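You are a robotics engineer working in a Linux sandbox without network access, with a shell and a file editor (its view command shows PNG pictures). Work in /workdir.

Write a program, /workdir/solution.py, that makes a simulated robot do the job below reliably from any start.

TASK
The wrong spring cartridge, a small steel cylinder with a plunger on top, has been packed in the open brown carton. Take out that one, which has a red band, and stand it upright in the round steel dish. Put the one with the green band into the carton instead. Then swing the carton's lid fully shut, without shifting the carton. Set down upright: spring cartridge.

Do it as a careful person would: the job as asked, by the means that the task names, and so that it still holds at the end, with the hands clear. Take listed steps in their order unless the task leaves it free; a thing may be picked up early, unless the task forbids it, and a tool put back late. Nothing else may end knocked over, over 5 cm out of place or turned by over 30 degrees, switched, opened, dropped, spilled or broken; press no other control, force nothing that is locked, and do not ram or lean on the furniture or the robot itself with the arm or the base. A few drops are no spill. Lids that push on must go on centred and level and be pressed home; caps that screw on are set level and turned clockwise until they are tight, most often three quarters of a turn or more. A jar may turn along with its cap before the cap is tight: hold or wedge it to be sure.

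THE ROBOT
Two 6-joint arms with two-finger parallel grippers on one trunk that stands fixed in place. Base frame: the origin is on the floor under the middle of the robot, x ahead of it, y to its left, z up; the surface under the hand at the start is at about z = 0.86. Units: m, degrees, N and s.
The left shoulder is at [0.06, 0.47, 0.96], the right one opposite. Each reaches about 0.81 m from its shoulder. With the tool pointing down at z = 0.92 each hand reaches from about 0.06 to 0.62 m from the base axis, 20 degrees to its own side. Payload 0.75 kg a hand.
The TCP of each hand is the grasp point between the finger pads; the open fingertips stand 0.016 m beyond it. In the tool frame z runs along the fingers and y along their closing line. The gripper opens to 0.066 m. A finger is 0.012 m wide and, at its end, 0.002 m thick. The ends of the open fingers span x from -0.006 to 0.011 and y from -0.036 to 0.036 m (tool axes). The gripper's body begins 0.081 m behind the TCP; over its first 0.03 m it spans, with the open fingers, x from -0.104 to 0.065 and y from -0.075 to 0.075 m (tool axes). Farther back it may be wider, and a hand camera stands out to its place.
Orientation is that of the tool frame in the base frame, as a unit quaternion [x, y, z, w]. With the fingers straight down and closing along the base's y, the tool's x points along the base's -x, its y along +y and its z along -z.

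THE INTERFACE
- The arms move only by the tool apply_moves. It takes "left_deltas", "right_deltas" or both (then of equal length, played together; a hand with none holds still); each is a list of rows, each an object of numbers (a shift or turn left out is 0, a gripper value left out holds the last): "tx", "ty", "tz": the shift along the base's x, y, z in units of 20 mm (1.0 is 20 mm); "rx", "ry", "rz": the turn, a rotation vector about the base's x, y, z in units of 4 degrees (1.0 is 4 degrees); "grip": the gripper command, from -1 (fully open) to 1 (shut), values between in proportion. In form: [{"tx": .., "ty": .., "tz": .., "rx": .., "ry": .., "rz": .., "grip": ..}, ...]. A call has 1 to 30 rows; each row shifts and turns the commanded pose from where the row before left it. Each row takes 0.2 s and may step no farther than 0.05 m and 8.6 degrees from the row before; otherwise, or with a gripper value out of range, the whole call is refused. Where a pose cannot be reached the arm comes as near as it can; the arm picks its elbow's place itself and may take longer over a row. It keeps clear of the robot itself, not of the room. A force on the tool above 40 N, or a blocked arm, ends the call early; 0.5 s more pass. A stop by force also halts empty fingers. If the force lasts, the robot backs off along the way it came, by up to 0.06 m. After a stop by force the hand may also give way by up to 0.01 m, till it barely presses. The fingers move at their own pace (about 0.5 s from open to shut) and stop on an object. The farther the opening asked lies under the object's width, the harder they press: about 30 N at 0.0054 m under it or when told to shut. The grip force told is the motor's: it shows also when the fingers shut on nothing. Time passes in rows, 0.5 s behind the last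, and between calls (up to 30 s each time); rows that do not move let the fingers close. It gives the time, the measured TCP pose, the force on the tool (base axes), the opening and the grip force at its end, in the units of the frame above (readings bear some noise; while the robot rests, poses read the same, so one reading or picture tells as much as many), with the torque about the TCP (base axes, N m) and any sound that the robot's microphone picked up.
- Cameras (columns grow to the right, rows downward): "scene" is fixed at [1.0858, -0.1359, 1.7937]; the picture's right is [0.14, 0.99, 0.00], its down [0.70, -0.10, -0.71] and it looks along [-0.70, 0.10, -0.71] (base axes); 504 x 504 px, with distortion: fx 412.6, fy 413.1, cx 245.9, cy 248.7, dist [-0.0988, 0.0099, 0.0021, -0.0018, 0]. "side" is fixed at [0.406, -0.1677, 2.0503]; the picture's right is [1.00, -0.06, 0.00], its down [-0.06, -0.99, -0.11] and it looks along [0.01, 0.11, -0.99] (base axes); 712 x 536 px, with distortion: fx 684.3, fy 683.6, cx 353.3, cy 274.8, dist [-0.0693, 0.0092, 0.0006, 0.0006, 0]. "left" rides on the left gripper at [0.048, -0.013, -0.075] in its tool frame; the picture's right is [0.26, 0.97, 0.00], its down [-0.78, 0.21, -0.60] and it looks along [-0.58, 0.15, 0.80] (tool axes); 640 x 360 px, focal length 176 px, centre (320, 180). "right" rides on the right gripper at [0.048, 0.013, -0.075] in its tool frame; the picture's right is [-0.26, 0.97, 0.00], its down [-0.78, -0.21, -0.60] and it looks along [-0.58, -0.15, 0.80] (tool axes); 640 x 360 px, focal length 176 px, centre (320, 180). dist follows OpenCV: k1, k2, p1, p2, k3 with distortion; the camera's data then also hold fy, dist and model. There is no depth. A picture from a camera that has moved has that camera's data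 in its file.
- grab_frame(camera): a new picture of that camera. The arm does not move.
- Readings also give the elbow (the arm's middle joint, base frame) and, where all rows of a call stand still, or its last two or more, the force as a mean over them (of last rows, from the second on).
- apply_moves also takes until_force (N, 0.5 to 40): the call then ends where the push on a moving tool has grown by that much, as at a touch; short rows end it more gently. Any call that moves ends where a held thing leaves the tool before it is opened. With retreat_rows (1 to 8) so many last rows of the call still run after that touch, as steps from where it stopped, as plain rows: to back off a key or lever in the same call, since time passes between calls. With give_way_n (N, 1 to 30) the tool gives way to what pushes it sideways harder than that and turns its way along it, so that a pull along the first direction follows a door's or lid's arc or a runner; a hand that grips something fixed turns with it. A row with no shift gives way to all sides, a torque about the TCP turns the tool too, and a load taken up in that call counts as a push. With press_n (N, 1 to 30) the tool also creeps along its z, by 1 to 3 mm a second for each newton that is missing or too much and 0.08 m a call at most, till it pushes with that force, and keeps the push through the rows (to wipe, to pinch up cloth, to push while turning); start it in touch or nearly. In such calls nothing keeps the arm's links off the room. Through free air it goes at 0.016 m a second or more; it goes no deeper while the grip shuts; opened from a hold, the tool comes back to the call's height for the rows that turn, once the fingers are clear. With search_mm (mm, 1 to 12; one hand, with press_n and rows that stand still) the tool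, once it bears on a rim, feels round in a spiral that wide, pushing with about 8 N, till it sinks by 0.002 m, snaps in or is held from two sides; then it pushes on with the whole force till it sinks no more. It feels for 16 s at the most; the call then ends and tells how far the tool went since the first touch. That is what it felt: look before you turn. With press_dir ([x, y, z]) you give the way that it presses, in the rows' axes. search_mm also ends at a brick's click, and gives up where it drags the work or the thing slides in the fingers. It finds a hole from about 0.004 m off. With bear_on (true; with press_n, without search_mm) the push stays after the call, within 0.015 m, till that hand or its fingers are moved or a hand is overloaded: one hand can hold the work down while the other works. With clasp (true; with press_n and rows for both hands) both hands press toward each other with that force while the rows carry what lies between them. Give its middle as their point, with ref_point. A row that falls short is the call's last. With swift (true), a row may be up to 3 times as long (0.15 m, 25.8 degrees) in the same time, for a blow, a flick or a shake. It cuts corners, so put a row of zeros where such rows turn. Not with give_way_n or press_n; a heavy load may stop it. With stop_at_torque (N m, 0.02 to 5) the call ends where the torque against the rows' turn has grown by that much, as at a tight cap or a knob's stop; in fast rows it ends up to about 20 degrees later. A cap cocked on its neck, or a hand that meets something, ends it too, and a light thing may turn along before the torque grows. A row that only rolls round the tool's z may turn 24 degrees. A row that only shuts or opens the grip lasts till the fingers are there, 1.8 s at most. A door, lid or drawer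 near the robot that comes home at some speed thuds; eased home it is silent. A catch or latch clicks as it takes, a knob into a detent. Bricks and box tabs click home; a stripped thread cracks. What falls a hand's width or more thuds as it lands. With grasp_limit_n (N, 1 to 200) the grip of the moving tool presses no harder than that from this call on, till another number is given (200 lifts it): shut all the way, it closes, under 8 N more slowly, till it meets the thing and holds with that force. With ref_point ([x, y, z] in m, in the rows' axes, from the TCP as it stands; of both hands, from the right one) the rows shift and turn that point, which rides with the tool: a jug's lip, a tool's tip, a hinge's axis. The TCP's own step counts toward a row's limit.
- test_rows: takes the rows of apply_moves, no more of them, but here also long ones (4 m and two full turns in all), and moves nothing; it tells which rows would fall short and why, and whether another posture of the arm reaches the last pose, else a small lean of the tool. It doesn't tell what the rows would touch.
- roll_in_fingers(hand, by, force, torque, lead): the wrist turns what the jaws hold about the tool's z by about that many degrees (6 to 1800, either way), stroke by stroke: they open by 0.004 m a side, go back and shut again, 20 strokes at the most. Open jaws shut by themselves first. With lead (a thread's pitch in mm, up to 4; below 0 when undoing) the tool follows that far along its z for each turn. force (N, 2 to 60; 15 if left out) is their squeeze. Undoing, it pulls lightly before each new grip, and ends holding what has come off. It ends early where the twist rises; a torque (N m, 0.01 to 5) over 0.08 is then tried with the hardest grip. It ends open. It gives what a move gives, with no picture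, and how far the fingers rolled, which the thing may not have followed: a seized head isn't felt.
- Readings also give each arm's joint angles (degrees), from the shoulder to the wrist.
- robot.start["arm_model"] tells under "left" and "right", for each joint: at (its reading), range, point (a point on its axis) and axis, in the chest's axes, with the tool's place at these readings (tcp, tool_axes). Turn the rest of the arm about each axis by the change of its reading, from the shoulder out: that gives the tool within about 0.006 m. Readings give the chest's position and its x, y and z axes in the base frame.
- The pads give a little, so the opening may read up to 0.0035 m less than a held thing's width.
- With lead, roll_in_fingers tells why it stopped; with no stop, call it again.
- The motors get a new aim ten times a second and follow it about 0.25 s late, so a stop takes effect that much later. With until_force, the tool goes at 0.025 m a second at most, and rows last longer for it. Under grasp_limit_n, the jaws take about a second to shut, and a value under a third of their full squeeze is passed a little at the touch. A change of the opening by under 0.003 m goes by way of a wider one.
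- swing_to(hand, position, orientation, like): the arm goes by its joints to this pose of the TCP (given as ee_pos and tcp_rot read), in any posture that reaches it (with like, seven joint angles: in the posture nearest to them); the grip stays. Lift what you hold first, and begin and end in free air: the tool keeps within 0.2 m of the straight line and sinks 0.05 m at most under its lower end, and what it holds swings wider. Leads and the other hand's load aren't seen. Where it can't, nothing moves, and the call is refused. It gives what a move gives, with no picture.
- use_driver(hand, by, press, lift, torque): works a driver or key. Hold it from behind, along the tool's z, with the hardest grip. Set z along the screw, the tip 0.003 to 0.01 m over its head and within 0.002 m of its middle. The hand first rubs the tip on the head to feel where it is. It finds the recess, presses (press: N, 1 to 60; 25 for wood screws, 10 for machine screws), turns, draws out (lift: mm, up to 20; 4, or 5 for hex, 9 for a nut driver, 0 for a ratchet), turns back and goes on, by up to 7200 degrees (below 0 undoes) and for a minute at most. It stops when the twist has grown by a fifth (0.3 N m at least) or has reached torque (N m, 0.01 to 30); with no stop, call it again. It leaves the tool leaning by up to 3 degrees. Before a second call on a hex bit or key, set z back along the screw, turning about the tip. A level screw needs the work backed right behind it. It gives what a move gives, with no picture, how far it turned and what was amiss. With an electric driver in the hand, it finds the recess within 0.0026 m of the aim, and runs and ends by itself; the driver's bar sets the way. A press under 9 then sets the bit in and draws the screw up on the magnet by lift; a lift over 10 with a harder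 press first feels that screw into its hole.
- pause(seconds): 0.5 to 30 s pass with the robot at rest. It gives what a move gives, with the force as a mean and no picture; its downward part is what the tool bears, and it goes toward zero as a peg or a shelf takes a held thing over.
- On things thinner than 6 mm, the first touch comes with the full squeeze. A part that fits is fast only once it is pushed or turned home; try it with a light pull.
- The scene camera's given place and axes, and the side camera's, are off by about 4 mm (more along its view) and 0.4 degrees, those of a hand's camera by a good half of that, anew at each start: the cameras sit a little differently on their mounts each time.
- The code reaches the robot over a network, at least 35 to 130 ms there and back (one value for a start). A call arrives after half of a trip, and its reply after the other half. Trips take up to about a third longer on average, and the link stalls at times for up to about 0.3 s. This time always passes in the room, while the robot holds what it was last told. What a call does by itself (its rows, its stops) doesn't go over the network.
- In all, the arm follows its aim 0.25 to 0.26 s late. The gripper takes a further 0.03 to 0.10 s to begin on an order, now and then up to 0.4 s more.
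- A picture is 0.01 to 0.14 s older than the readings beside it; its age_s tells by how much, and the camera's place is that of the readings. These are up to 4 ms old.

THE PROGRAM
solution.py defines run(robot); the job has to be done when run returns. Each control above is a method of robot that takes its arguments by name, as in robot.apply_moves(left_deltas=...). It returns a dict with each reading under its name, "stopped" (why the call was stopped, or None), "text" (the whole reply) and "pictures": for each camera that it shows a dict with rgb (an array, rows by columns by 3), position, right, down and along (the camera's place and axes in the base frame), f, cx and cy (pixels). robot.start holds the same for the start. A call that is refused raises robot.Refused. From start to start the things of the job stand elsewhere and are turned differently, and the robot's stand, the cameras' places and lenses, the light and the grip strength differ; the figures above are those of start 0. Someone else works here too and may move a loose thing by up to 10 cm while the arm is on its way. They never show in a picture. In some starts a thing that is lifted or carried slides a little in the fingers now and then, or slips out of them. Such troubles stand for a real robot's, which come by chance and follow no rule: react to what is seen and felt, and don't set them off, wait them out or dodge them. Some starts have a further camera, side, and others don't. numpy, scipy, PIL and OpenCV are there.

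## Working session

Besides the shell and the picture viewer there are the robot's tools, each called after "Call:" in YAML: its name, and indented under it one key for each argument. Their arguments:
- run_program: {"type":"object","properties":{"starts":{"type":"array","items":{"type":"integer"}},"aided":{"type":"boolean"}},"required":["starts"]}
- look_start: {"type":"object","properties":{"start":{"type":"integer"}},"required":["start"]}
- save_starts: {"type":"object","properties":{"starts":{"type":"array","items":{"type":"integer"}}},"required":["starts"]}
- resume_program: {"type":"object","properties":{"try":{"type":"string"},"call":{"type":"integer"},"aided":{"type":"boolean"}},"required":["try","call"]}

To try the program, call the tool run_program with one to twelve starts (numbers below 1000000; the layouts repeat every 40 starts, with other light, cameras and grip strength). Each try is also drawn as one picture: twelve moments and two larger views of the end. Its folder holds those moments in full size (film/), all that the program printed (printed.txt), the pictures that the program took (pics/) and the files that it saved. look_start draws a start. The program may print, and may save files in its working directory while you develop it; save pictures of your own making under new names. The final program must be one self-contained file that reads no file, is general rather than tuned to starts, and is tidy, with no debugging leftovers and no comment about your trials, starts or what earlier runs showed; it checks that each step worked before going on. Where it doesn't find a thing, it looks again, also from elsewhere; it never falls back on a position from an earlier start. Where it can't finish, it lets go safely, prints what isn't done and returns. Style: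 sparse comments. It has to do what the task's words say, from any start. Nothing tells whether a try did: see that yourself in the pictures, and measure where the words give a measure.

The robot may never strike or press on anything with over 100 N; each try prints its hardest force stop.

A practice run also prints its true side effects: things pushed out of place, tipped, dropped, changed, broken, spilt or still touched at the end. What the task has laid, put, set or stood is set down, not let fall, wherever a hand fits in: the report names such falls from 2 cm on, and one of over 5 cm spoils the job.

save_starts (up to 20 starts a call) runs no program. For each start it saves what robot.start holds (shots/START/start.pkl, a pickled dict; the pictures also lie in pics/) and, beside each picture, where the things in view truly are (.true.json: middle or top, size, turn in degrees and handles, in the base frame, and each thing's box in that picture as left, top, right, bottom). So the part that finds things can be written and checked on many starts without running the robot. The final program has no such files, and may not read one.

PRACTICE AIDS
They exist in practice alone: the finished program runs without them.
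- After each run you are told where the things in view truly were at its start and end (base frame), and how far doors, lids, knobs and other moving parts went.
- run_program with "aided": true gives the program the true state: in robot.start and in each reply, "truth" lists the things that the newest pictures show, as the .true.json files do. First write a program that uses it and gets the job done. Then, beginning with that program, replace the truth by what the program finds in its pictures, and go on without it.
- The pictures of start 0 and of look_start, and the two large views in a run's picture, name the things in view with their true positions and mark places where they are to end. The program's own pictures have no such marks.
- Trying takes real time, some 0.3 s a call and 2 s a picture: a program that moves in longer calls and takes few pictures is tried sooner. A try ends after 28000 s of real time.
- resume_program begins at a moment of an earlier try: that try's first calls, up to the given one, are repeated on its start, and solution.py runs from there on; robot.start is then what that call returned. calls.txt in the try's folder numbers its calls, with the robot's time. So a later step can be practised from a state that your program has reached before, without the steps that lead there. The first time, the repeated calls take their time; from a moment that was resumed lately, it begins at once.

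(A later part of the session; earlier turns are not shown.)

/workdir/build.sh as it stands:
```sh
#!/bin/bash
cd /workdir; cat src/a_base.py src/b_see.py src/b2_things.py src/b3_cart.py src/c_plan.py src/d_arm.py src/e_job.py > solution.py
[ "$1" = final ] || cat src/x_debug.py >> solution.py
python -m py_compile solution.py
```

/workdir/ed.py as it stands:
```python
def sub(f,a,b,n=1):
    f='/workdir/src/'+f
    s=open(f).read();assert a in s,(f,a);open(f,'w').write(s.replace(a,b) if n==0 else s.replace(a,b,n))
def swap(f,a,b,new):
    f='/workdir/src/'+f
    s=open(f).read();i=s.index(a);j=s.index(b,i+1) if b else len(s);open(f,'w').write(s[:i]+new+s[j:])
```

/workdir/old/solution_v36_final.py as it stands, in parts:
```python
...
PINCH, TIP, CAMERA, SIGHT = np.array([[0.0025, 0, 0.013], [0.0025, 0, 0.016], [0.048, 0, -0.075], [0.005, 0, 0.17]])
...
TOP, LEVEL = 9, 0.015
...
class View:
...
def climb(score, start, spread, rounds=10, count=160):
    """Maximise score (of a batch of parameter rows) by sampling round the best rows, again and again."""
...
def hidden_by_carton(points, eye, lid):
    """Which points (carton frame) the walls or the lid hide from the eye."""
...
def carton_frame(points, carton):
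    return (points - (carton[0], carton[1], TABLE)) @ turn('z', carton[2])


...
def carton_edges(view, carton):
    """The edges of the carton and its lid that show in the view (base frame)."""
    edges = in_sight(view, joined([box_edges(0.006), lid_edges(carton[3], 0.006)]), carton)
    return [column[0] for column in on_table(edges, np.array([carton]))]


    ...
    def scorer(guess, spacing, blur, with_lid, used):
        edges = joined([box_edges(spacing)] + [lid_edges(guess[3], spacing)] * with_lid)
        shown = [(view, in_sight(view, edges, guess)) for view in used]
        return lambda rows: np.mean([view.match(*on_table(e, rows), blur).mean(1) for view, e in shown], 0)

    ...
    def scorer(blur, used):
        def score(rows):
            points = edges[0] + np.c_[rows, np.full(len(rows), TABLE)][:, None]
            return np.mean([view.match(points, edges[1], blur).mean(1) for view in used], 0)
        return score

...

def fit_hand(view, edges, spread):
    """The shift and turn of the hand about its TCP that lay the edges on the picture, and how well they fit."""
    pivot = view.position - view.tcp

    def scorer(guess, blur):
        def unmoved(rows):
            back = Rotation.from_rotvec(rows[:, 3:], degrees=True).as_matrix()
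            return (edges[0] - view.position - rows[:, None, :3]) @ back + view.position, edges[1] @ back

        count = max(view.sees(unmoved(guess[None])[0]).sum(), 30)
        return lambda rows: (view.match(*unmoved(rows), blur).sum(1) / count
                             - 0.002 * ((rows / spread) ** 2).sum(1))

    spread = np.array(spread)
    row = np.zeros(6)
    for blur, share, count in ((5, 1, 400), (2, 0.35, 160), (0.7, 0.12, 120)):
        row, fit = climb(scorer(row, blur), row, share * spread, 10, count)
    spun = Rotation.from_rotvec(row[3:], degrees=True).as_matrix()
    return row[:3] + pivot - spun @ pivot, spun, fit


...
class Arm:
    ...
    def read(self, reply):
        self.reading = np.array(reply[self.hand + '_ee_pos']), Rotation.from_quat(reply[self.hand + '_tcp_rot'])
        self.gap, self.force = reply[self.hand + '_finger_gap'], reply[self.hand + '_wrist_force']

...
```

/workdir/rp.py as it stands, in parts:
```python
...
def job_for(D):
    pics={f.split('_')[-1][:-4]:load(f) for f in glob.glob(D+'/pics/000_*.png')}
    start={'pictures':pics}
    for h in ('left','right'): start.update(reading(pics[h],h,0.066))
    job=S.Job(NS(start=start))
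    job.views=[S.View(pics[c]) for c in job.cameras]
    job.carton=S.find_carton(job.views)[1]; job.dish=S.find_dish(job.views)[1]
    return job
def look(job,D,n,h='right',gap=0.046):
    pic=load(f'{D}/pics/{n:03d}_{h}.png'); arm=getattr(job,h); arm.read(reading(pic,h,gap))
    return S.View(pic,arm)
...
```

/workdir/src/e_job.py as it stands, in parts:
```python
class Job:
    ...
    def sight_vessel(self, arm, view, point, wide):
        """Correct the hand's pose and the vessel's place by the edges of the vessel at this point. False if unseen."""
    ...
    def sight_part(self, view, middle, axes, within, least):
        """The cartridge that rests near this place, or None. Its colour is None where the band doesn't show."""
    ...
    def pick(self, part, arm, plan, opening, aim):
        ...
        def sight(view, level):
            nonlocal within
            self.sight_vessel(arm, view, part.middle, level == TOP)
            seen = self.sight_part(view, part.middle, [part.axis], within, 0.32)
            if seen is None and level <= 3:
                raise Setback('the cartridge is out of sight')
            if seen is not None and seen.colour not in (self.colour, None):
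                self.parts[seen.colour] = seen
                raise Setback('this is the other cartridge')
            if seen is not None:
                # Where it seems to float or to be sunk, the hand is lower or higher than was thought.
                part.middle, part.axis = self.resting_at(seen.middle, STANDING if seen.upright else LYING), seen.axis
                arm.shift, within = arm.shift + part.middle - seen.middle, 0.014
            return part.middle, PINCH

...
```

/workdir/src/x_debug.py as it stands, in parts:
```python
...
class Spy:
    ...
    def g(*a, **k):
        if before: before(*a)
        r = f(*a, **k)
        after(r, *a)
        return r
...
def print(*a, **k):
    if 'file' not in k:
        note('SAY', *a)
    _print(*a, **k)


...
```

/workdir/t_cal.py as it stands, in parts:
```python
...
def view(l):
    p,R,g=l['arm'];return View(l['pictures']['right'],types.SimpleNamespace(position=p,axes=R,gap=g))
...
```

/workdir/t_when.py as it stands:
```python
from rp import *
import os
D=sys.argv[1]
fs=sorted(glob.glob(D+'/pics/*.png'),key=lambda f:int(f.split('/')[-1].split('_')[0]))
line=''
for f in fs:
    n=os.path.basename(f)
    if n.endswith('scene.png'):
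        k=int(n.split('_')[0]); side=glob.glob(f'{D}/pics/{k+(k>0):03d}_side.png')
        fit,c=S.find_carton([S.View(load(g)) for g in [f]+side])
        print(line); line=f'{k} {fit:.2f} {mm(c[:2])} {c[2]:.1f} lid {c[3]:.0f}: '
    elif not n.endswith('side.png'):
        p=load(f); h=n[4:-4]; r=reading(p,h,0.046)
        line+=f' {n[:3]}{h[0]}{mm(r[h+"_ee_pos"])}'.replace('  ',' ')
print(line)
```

```bash
cd /workdir && grep -n "def fit_hand" src/*.py && python - <<'E'
from ed import *
import glob
f=[g.split('/')[-1] for g in glob.glob('/workdir/src/b*.py') if 'def fit_hand' in open(g).read()][0]
sub(f,'''    spread = np.array(spread)
    row = np.zeros(6)
    for blur, share, count in ((5, 1, 400), (2, 0.35, 160), (0.7, 0.12, 120)):
        row, fit = climb(scorer(row, blur), row, share * spread, 10, count)
''','''    def refine(*stages):
        row = np.zeros(6)
        for blur, share, count in (*stages, (0.7, 0.12, 120)):
            row, fit = climb(scorer(row, blur), row, share * np.array(spread), 10, count)
        return fit, row

    # Much blur finds edges from farther off, but may lead to the wrong ones.
    fit, row = max(refine((5, 1, 400), (2, 0.35, 160)), refine((2, 0.5, 300)), key=first)
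''')
sub('e_job.py','''            self.sight_vessel(arm, view, part.middle, level == TOP)
            seen = self.sight_part(view, part.middle, [part.axis], within, 0.32)
''','''            self.sight_vessel(arm, view, part.middle, level == TOP)
            # Low down, the camera may come to lie beyond a wall. The last sighting has to do then.
            ray = carton_frame(np.array([part.middle, view.position]), self.carton)
            if level <= 3 and within < 0.03 and hidden_by_carton(*ray, self.carton[3]):
                return part.middle, PINCH
            seen = self.sight_part(view, part.middle, [part.axis], within, 0.32)
''')
E
./build.sh final; cat > t_lidchk.py <<'E'
from rp import *
from multiprocessing import Pool
import importlib.util as U
sp=U.spec_from_file_location('O','old/solution_v36_final.py'); O=U.module_from_spec(sp); sp.loader.exec_module(O)
def one(D):
    job=job_for(D); out=[]
    fs=sorted(glob.glob(D+'/pics/*_right.png'))
    ns=[int(f.split('/')[-1][:3]) for f in fs]
    # twist from the look before
    for n in ns[-2:]:
        v=look(job,D,n,'right',0.0 if n==ns[-1] else 0.046)
        out.append([[round(M.fit_hand(v,S.carton_edges(v,(*job.carton[:3],lid)),S.WIDE)[2],2) for lid in (0,3,7,12)] for M in (O,S)])
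    return D[-3:],out
Ds=[f'runs/063_start{s}' for s in (712,720,721,722,723,724,726,727,728,729)]
with Pool(2) as P:
    for k,o in P.map(one,Ds,1): print(k,'before',o[0],'after',o[1])
E
time OMP_NUM_THREADS=1 OPENBLAS_NUM_THREADS=1 timeout 400 python t_lidchk.py
```

```text
src/b2_things.py:143:def fit_hand(view, edges, spread):
712 before [[0.69, 0.73, 0.53, 0.48], [0.69, 0.73, 0.53, 0.48]] after [[0.77, 0.61, 0.49, 0.44], [0.77, 0.64, 0.49, 0.49]]
720 before [[0.72, 0.8, 0.51, 0.53], [0.72, 0.8, 0.52, 0.53]] after [[0.8, 0.55, 0.49, 0.42], [0.8, 0.55, 0.49, 0.47]]
721 before [[0.68, 0.72, 0.52, 0.44], [0.68, 0.72, 0.52, 0.44]] after [[0.77, 0.59, 0.5, 0.48], [0.77, 0.64, 0.5, 0.49]]
722 before [[0.7, 0.72, 0.58, 0.5], [0.71, 0.72, 0.58, 0.5]] after [[0.77, 0.56, 0.51, 0.44], [0.77, 0.56, 0.51, 0.46]]
723 before [[0.71, 0.79, 0.53, 0.51], [0.71, 0.79, 0.53, 0.51]] after [[0.8, 0.61, 0.48, 0.45], [0.8, 0.64, 0.48, 0.45]]
724 before [[0.72, 0.86, 0.62, 0.52], [0.72, 0.86, 0.62, 0.52]] after [[0.81, 0.63, 0.49, 0.43], [0.81, 0.66, 0.49, 0.47]]
726 before [[0.68, 0.76, 0.51, 0.47], [0.68, 0.76, 0.51, 0.48]] after [[0.78, 0.63, 0.48, 0.48], [0.78, 0.64, 0.49, 0.49]]
727 before [[0.67, 0.82, 0.61, 0.57], [0.68, 0.82, 0.61, 0.57]] after [[0.76, 0.6, 0.46, 0.48], [0.76, 0.6, 0.46, 0.48]]
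728 before [[0.73, 0.84, 0.58, 0.61], [0.73, 0.85, 0.58, 0.61]] after [[0.8, 0.54, 0.49, 0.47], [0.8, 0.54, 0.49, 0.47]]
729 before [[0.69, 0.73, 0.51, 0.5], [0.69, 0.73, 0.55, 0.5]] after [[0.78, 0.64, 0.49, 0.44], [0.78, 0.65, 0.49, 0.48]]
real	0m42.254s
user	1m22.316s
sys	0m0.387s
```

```bash
cd /workdir && python t_when.py runs/063_start727 | cut -c1-260; python t_when.py runs/063_start729 | cut -c1-260; ls runs/063_start727 runs/063_start727/film; awk 'NR>=20 && NR<=130' runs/063_start727/calls.txt | awk '{printf "%s:%s%s ", $1,$2,substr($4,1,1)}'; grep -l "force on the tool" runs/*/trace.txt | tail -8
```

```text
0 0.76 [441  46] -0.3 lid 110:  000l[ 301 470 1158] 000r[ 301 -471 1158]
1 0.75 [441  46] -0.3 lid 110:  006r[ 389 -20 1023] 010r[382 56 964] 020r[ 242 -302 1015] 023r[ 399 -15 1017] 028r[ 435  25 1018] 033r[437 49 981] 038r[454 61 940] 044r[446 51 893] 046r[448 53 893]
51 0.63 [443  47] -0.5 lid 110: 
55 0.63 [443  47] -0.5 lid 110: 
61 0.63 [442  47] -0.5 lid 110: 
64 0.65 [442  47] -0.4 lid 110: 
68 0.63 [442  47] -0.5 lid 110:  082r[ 443 -210 1055] 087r[ 458 -200 998] 090r[ 456 -201 954] 093r[ 454 -201 916]
107 0.75 [441  47] -0.4 lid 110:  111r[ 382 -247 1034]
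114 0.75 [441  46] -0.4 lid 110:  118r[ 252 -307 1020] 122r[ 322 -248 1020] 125r[ 319 -243 980] 128r[ 319 -240 935] 131r[ 317 -241 890] 144r[ 406  28 1057] 149r[441 63 974] 154r[446 79 936] 160r[448 78 897]
165 0.62 [443  47] -0.4 lid 110: 
169 0.63 [442  47] -0.4 lid 110: 
174 0.63 [442  47] -0.4 lid 110: 
179 0.63 [441  47] -0.6 lid 110:  184r[ 412  28 1057] 191r[437 58 975] 195r[447 74 934] 198r[450 78 909]
224 0.76 [441  47] -0.3 lid 110:  227r[ 399  1 1025]
229 0.76 [441  47] -0.4 lid 110:  233r[ 385 -249 1026]
235 0.76 [441  47] -0.4 lid 110: 
247 0.51 [443  46] 0.4 lid 22:  249r[ 388 -110 1068]
274 0.54 [443  44] 0.2 lid 22:  276r[ 394 -107 1068]

0 0.77 [497   3] -0.4 lid 108:  000l[ 302 469 1158] 000r[ 301 -472 1158]
1 0.77 [497   3] -0.4 lid 108:  006r[ 437 -58 1022] 009r[ 275 -280 1022] 012r[ 442 -59 1027] 017r[ 484 -26 1025] 022r[489 -11 981] 027r[500  9 939] 033r[498  4 895]
40 0.63 [496   3] -0.4 lid 108: 
43 0.63 [497   3] -0.5 lid 108: 
49 0.63 [497   3] -0.3 lid 108: 
53 0.62 [497   3] -0.2 lid 108:  065r[ 490 -282 1056] 071r[ 505 -284 1000] 073r[ 501 -285 954] 075r[ 499 -284 925]
89 0.77 [497   3] -0.4 lid 108:  093r[ 419 -315 1036]
96 0.78 [497   2] -0.4 lid 110:  099r[ 283 -281 1026] 104r[ 345 -223 1030] 108r[ 345 -222 985] 110r[ 345 -221 938] 113r[ 341 -222 892] 115r[ 341 -226 889] 129r[ 468 -14 1057] 136r[488 24 977] 141r[496 30 937] 144r[498 27 903]
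168 0.79 [496   2] -0.4 lid 110:  172r[ 445 -33 1029]
175 0.79 [496   2] -0.4 lid 110:  178r[ 422 -313 1035]
181 0.79 [496   2] -0.4 lid 110: 
196 0.59 [496   1] 0.4 lid 20:  198r[ 447 -158 1082]
218 0.58 [497   0] 0.1 lid 20:  220r[ 447 -159 1072]
runs/063_start727:
calls.txt
film
film.png
pics
printed.txt
solution.py

runs/063_start727/film:
00_0s.png
01_19s.png
02_47s.png
03_70s.png
04_89s.png
05_112s.png
06_132s.png
07_167s.png
08_194s.png
09_260s.png
10_300s.png
11_349s.png
20:35.3a 21:36.8a 22:37.8a 23:37.9g 24:40.0a 25:41.0a 26:42.6a 27:42.7g 28:44.8a 29:46.0a 30:47.2a 31:47.2g 32:49.4a 33:50.6a 34:51.6a 35:52.8a 36:52.9g 37:54.5a 38:54.6g 39:56.7a 40:58.4a 41:59.7a 42:59.8g 43:59.9g 44:63.1a 45:64.3a 46:64.4g 47:64.5g 48:67.7a 49:68.9a 50:70.0a 51:70.1g 52:70.2g 53:73.3a 54:73.4g 55:73.5g 56:76.6a 57:77.9a 58:78.0g 59:78.1g 60:81.2a 61:82.4a 62:83.4a 63:84.6a 64:85.8a 65:87.0a 66:89.0a 67:90.2a 68:92.6a 69:93.6a 70:93.7g 71:95.6a 72:96.6a 73:98.6a 74:98.7g 75:100.9a 76:101.0g 77:102.6a 78:103.8a 79:103.9g 80:105.7a 81:106.7a 82:107.7a 83:108.7a 84:109.7a 85:110.7a 86:112.3a 87:115.0a 88:116.2a 89:119.4a 90:119.5g 91:119.6g 92:124.2a 93:125.2a 94:125.3g 95:132.3a 96:132.4g 97:132.7g 98:137.5a 99:138.5a 100:138.6g 101:141.6a 102:143.8a 103:143.9g 104:145.6a 105:147.3a 106:147.4g 107:149.1a 108:149.2g 109:150.6a 110:151.8a 111:151.9g 112:153.7a 113:155.7a 114:156.9a 115:158.3a 116:159.3a 117:160.5a 118:162.7a 119:163.9a 120:166.7a 121:167.9a 122:168.0g 123:170.1a 124:171.1a 125:172.1a 126:174.1a 127:174.2g 128:176.0a 129:177.0a 130:178.2a runs/050_start642/trace.txt
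runs/050_start643/trace.txt
runs/051_start647/trace.txt
runs/051_start648/trace.txt
runs/052_start647/trace.txt
runs/052_start648/trace.txt
runs/052_start649/trace.txt
runs/064_start725/trace.txt
```

```bash
cd /workdir && python - <<'E'
import cv2,numpy as np
D='runs/063_start727/pics/'
import glob
fs=[f for n in (51,55,61,64,68,165,169,179) for f in glob.glob(D+'%03d_scene.png'%n)]
ims=[cv2.resize(cv2.imread(f)[110:400,60:350],None,fx=1.1,fy=1.1,interpolation=cv2.INTER_CUBIC) for f in fs]
for im,f in zip(ims,fs): cv2.putText(im,f[-13:-10],(5,20),0,0.7,(0,0,255),2)
cv2.imwrite('v/b.png',np.vstack([np.hstack(ims[:4]),np.hstack(ims[4:])]))
E
grep -B6 -A3 "force on the tool" runs/052_start647/moves.txt | sed "s/{'parts.*//" | cut -c1-200 | head -50
```

```text
23 39.3 right 3 [454  66 924] 0.0461 0.1 [-19.1, -31.3, -5.0] [57.1, 55.3, 0.0, 31.1, -12.5, 68.8, -2.4] None 
24 40.5 right 3 [450  63 910] 0.0461 0.1 [-20.4, -30.0, -3.9] [56.7, 58.3, 0.0, 26.9, -10.2, 72.8, -9.1] None 
25 41.6 right 3 [448  53 889] 0.0461 0.0 [-4.1, -8.7, -1.0] [57.3, 57.9, 0.0, 31.2, -13.4, 72.2, -7.4] None 
26 42.6 right 2 [448  52 887] 0.0458 0.1 [19.6, 30.3, 6.2] [57.3, 57.2, 0.0, 32.9, -13.4, 71.1, -7.2] None 
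27 43.6 right 2 [447  52 888] 0.0458 0.0 [15.5, 20.8, 0.2] [57.4, 56.5, 0.0, 34.5, -13.8, 70.2, -6.0] None 
28 44.6 right 2 [445  51 888] 0.0458 0.1 [12.0, 18.5, -2.4] [57.4, 56.4, 0.0, 34.5, -13.6, 70.5, -6.9] None 
30 46.8 right 2 [442  53 887] 0.0461 0.1 [15.6, 25.9, 7.0] [57.4, 56.1, 0.0, 35.0, -12.3, 70.1, -8.1] stopped in row 2 (right hand): the force on the tool passed its limit at 40 N (the readings are fr
31 48.2 right 3 [444  58 890] 0.0461 0.0 [-8.5, -11.7, -7.8] [55.9, 56.2, 0.0, 34.3, -6.8, 69.0, -15.4] None 
32 49.3 right 3 [445  58 893] 0.0461 0.0 [-13.6, -21.4, -4.0] [55.8, 55.7, 0.0, 34.6, -6.7, 68.6, -16.0] stopped in row 3 (right hand): the force on the tool passed its limit at 40 N (the readings are
33 50.8 right 3 [445  61 889] 0.0461 0.0 [21.9, 33.1, 0.9] [55.8, 55.6, 0.0, 35.8, -6.1, 66.9, -11.4] None 
34 51.9 right 3 [445  62 904] 0.0461 0.2 [18.3, 27.8, 0.6] [55.7, 54.8, 0.0, 34.8, -5.8, 67.7, -11.3] None 
35 52.9 right 2 [446  62 906] 0.0461 0.0 [5.2, 8.0, -6.8] [55.6, 54.6, 0.0, 34.7, -5.7, 67.8, -11.5] None 
--
68 99.2 right 2 [444  54 901] 0.0461 0.0 [-1.1, -0.9, 3.6] [57.6, 49.8, 0.0, 46.1, -14.4, 60.1, -6.2] None 
69 100.2 right 2 [445  52 894] 0.0461 0.0 [-3.2, -3.7, 2.4] [57.6, 50.3, 0.0, 46.2, -14.9, 60.1, -6.0] None 
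71 102.5 right 3 [445  52 893] 0.0215 25.3 [-8.1, -11.4, 2.5] [57.5, 50.4, 0.0, 46.2, -14.7, 60.2, -6.2] None 
72 104.4 right 3 [450  61 902] 0.0215 24.9 [-19.2, -31.1, -4.9] [56.8, 55.3, 0.0, 34.5, -10.9, 67.4, -10.3] None 
73 105.3 right 2 [451  63 907] 0.0215 24.8 [-20.6, -29.8, -5.8] [56.7, 55.3, 0.0, 33.6, -10.5, 67.8, -10.5] None 
74 106.5 right 3 [452  66 906] 0.0215 24.9 [7.8, 12.7, -2.0] [56.7, 55.3, 0.0, 34.2, -10.5, 66.1, -6.0] None 
75 108.2 right 3 [452  65 916] 0.0215 24.4 [-9.8, -16.2, -3.9] [56.7, 54.2, 0.0, 34.5, -10.6, 66.3, -5.6] stopped in row 3 (right hand): the force on the tool passed its limit at 40 N (the readings ar
78 112.2 right 3 [449  62 906] 0.0215 25.3 [-19.5, -30.8, -5.4] [57.1, 52.9, 0.0, 39.1, -12.2, 63.6, -1.6] stopped in row 3 (right hand): the force on the tool passed its limit at 40 N (the readings a
81 117.5 right 3 [452  62 919] 0.0212 24.6 [-18.9, -30.0, -6.0] [57.4, 53.1, 0.0, 36.5, -14.0, 65.8, -1.1] None 
82 118.7 right 3 [453  64 915] 0.0212 24.8 [19.2, 30.6, 1.1] [57.5, 53.0, 0.0, 37.6, -14.1, 63.8, -0.4] None 
83 120.0 right 3 [452  66 930] 0.0212 25.5 [18.1, 27.1, -0.7] [57.7, 51.7, 0.0, 37.8, -14.7, 63.7, 0.0] None 
84 121.0 right 3 [451  64 940] 0.0212 25.1 [1.2, 2.1, 4.1] [57.8, 50.0, 0.0, 39.3, -14.8, 63.1, 0.2] stopped in row 2 (right hand): the force on the tool passed its limit at 40 N (the readings are fro
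87 125.0 right 3 [448  61 932] 0.0212 25.1 [17.4, 28.3, -0.1] [57.7, 50.4, 0.0, 39.4, -14.5, 64.3, -0.1] None 
88 126.1 right 3 [447  60 947] 0.0212 25.6 [12.8, 18.2, -2.9] [57.9, 48.9, 0.0, 39.7, -14.8, 64.8, -0.1] None 
89 127.1 right 2 [448  60 954] 0.0212 24.5 [16.4, 25.2, 0.5] [57.9, 48.1, 0.0, 40.2, -15.1, 64.3, 0.2] None 
90 128.1 right 3 [446  58 965] 0.0212 25.1 [-17.5, -28.4, -7.0] [57.9, 46.5, 0.0, 41.2, -14.9, 64.3, -0.3] stopped in row 3 (right hand): the force on the tool passed its limit at 40 N (the readings a
93 133.4 right 7 [ 430   33 1027] 0.0212 25.3 [-1.5, -3.0, -10.5] [57.8, 40.6, 0.0, 39.4, -13.8, 74.0, -2.8] None 
94 134.7 right 4 [ 427   30 1058] 0.0212 24.3 [8.5, 11.7, -3.7] [58.0, 38.1, 0.0, 38.8, -14.0, 74.6, -3.1] None 
95 137.1 right 9 [ 446 -194 1046] 0.0212 24.8 [15.9, 12.1, 2.7] [32.3, 8.9, 0.0, 84.0, 8.4, 67.2, -32.9] None 
--
167 232.2 right 3 [445  72 898] 0.0209 25.1 [5.0, 8.0, 5.1] [53.7, 57.3, 0.0, 31.0, 3.3, 68.0, -18.8] None 
168 233.1 right 2 [444  71 892] 0.0209 25.4 [-0.9, 0.3, 2.6] [53.7, 57.2, 0.0, 32.2, 3.3, 67.3, -18.9] None 
169 234.1 right 2 [445  72 891] 0.0209 25.1 [7.7, 10.4, 4.6] [53.7, 57.2, 0.0, 32.5, 3.3, 66.8, -18.9] None 
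170 235.1 right 2 [445  72 890] 0.0209 25.2 [18.4, 24.7, 10.0] [53.7, 57.1, 0.0, 33.0, 3.3, 66.0, -18.9] None 
171 236.1 right 2 [446  72 890] 0.0209 25.3 [18.1, 24.0, 10.3] [53.7, 57.1, 0.0, 33.1, 3.3, 65.8, -18.9] None 
172 237.4 right 3 [446  72 889] 0.0461 0.2 [-0.7, -2.7, 2.5] [53.7, 57.1, 0.0, 33.1, 2.9, 65.8, -18.9] None 
173 239.5 right 4 [441  67 884] 0.0461 0.1 [13.7, 18.3, 3.1] [54.3, 53.8, 0.0, 40.5, 1.4, 61.6, -13.1] stopped in row 4 (right hand): the force on the tool passed its limit at 40 N (the readings are f
174 240.9 right 3 [445  77 907] 0.0461 0.1 [-16.1, -20.7, -1.1] [53.5, 54.4, 0.0, 35.8, 5.0, 63.1, -19.6] None 
175 241.8 right 2 [447  79 904] 0.0461 0.1 [-21.8, -28.9, -3.8] [53.4, 56.2, 0.0, 32.8, 5.1, 64.5, -20.1] None 
176 243.3 right 2 [448  74 886] 0.0461 0.1 [14.0, 18.6, 3.3] [53.7, 53.9, 0.0, 41.0, 3.3, 57.8, -14.7] stopped in row 2 (right hand): the force on the tool passed its limit at 40 N (the readings are f
177 244.8 right 3 [448  78 911] 0.0461 0.1 [-21.9, -29.5, -3.3] [53.6, 54.3, 0.0, 35.6, 3.8, 62.4, -19.2] None 
178 245.9 right 2 [450  77 906] 0.0461 0.0 [-15.0, -20.9, -2.3] [53.6, 55.3, 0.0, 34.4, 3.5, 63.1, -18.8] None 
179 246.9 right 2 [450  73 888] 0.0461 0.0 [22.6, 30.2, -0.3] [53.9, 52.9, 0.0, 42.8, 1.8, 56.0, -13.4] None 
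```

View /workdir/v/b.png

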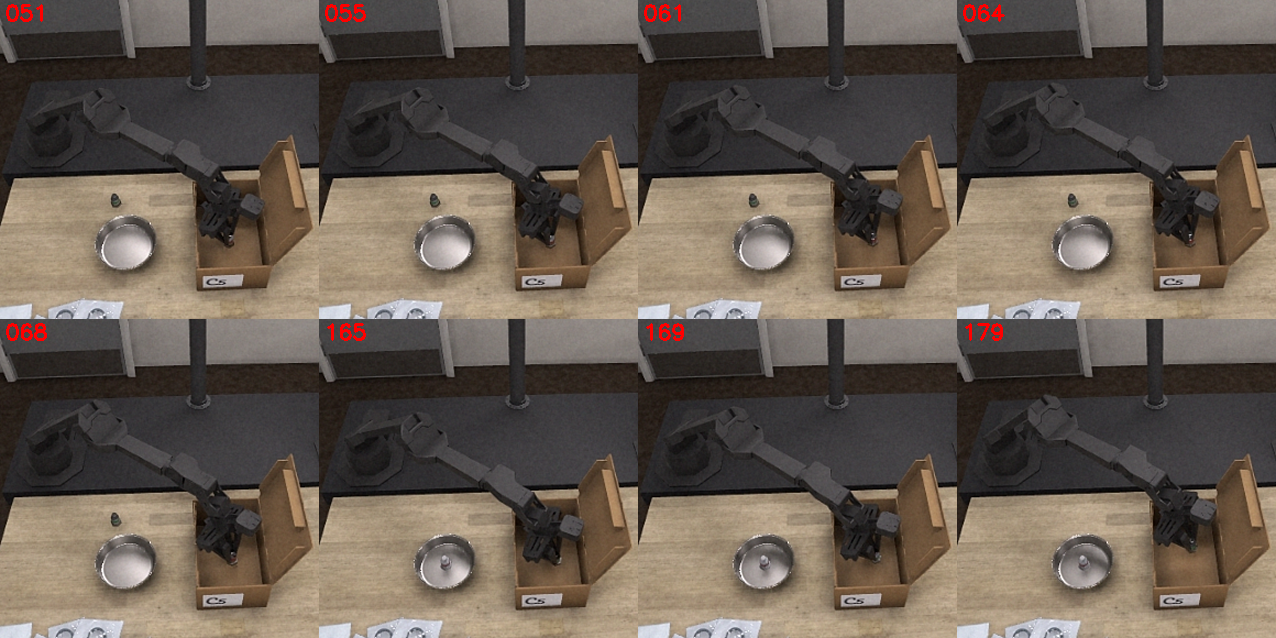

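```bash
cd /workdir && ./build.sh final && awk 'length>120' solution.py | wc -l && cp -r src old/src_v37 && cp solution.py old/solution_v37_final.py && tail -3 solution.py
```

```text
0
              'lid shut': lid, 'hands clear': empty and clear}
    undone = [name for name, done in checks.items() if not done]
    print(f"Not done: {'; '.join(undone)}." if undone else 'Done.')
```

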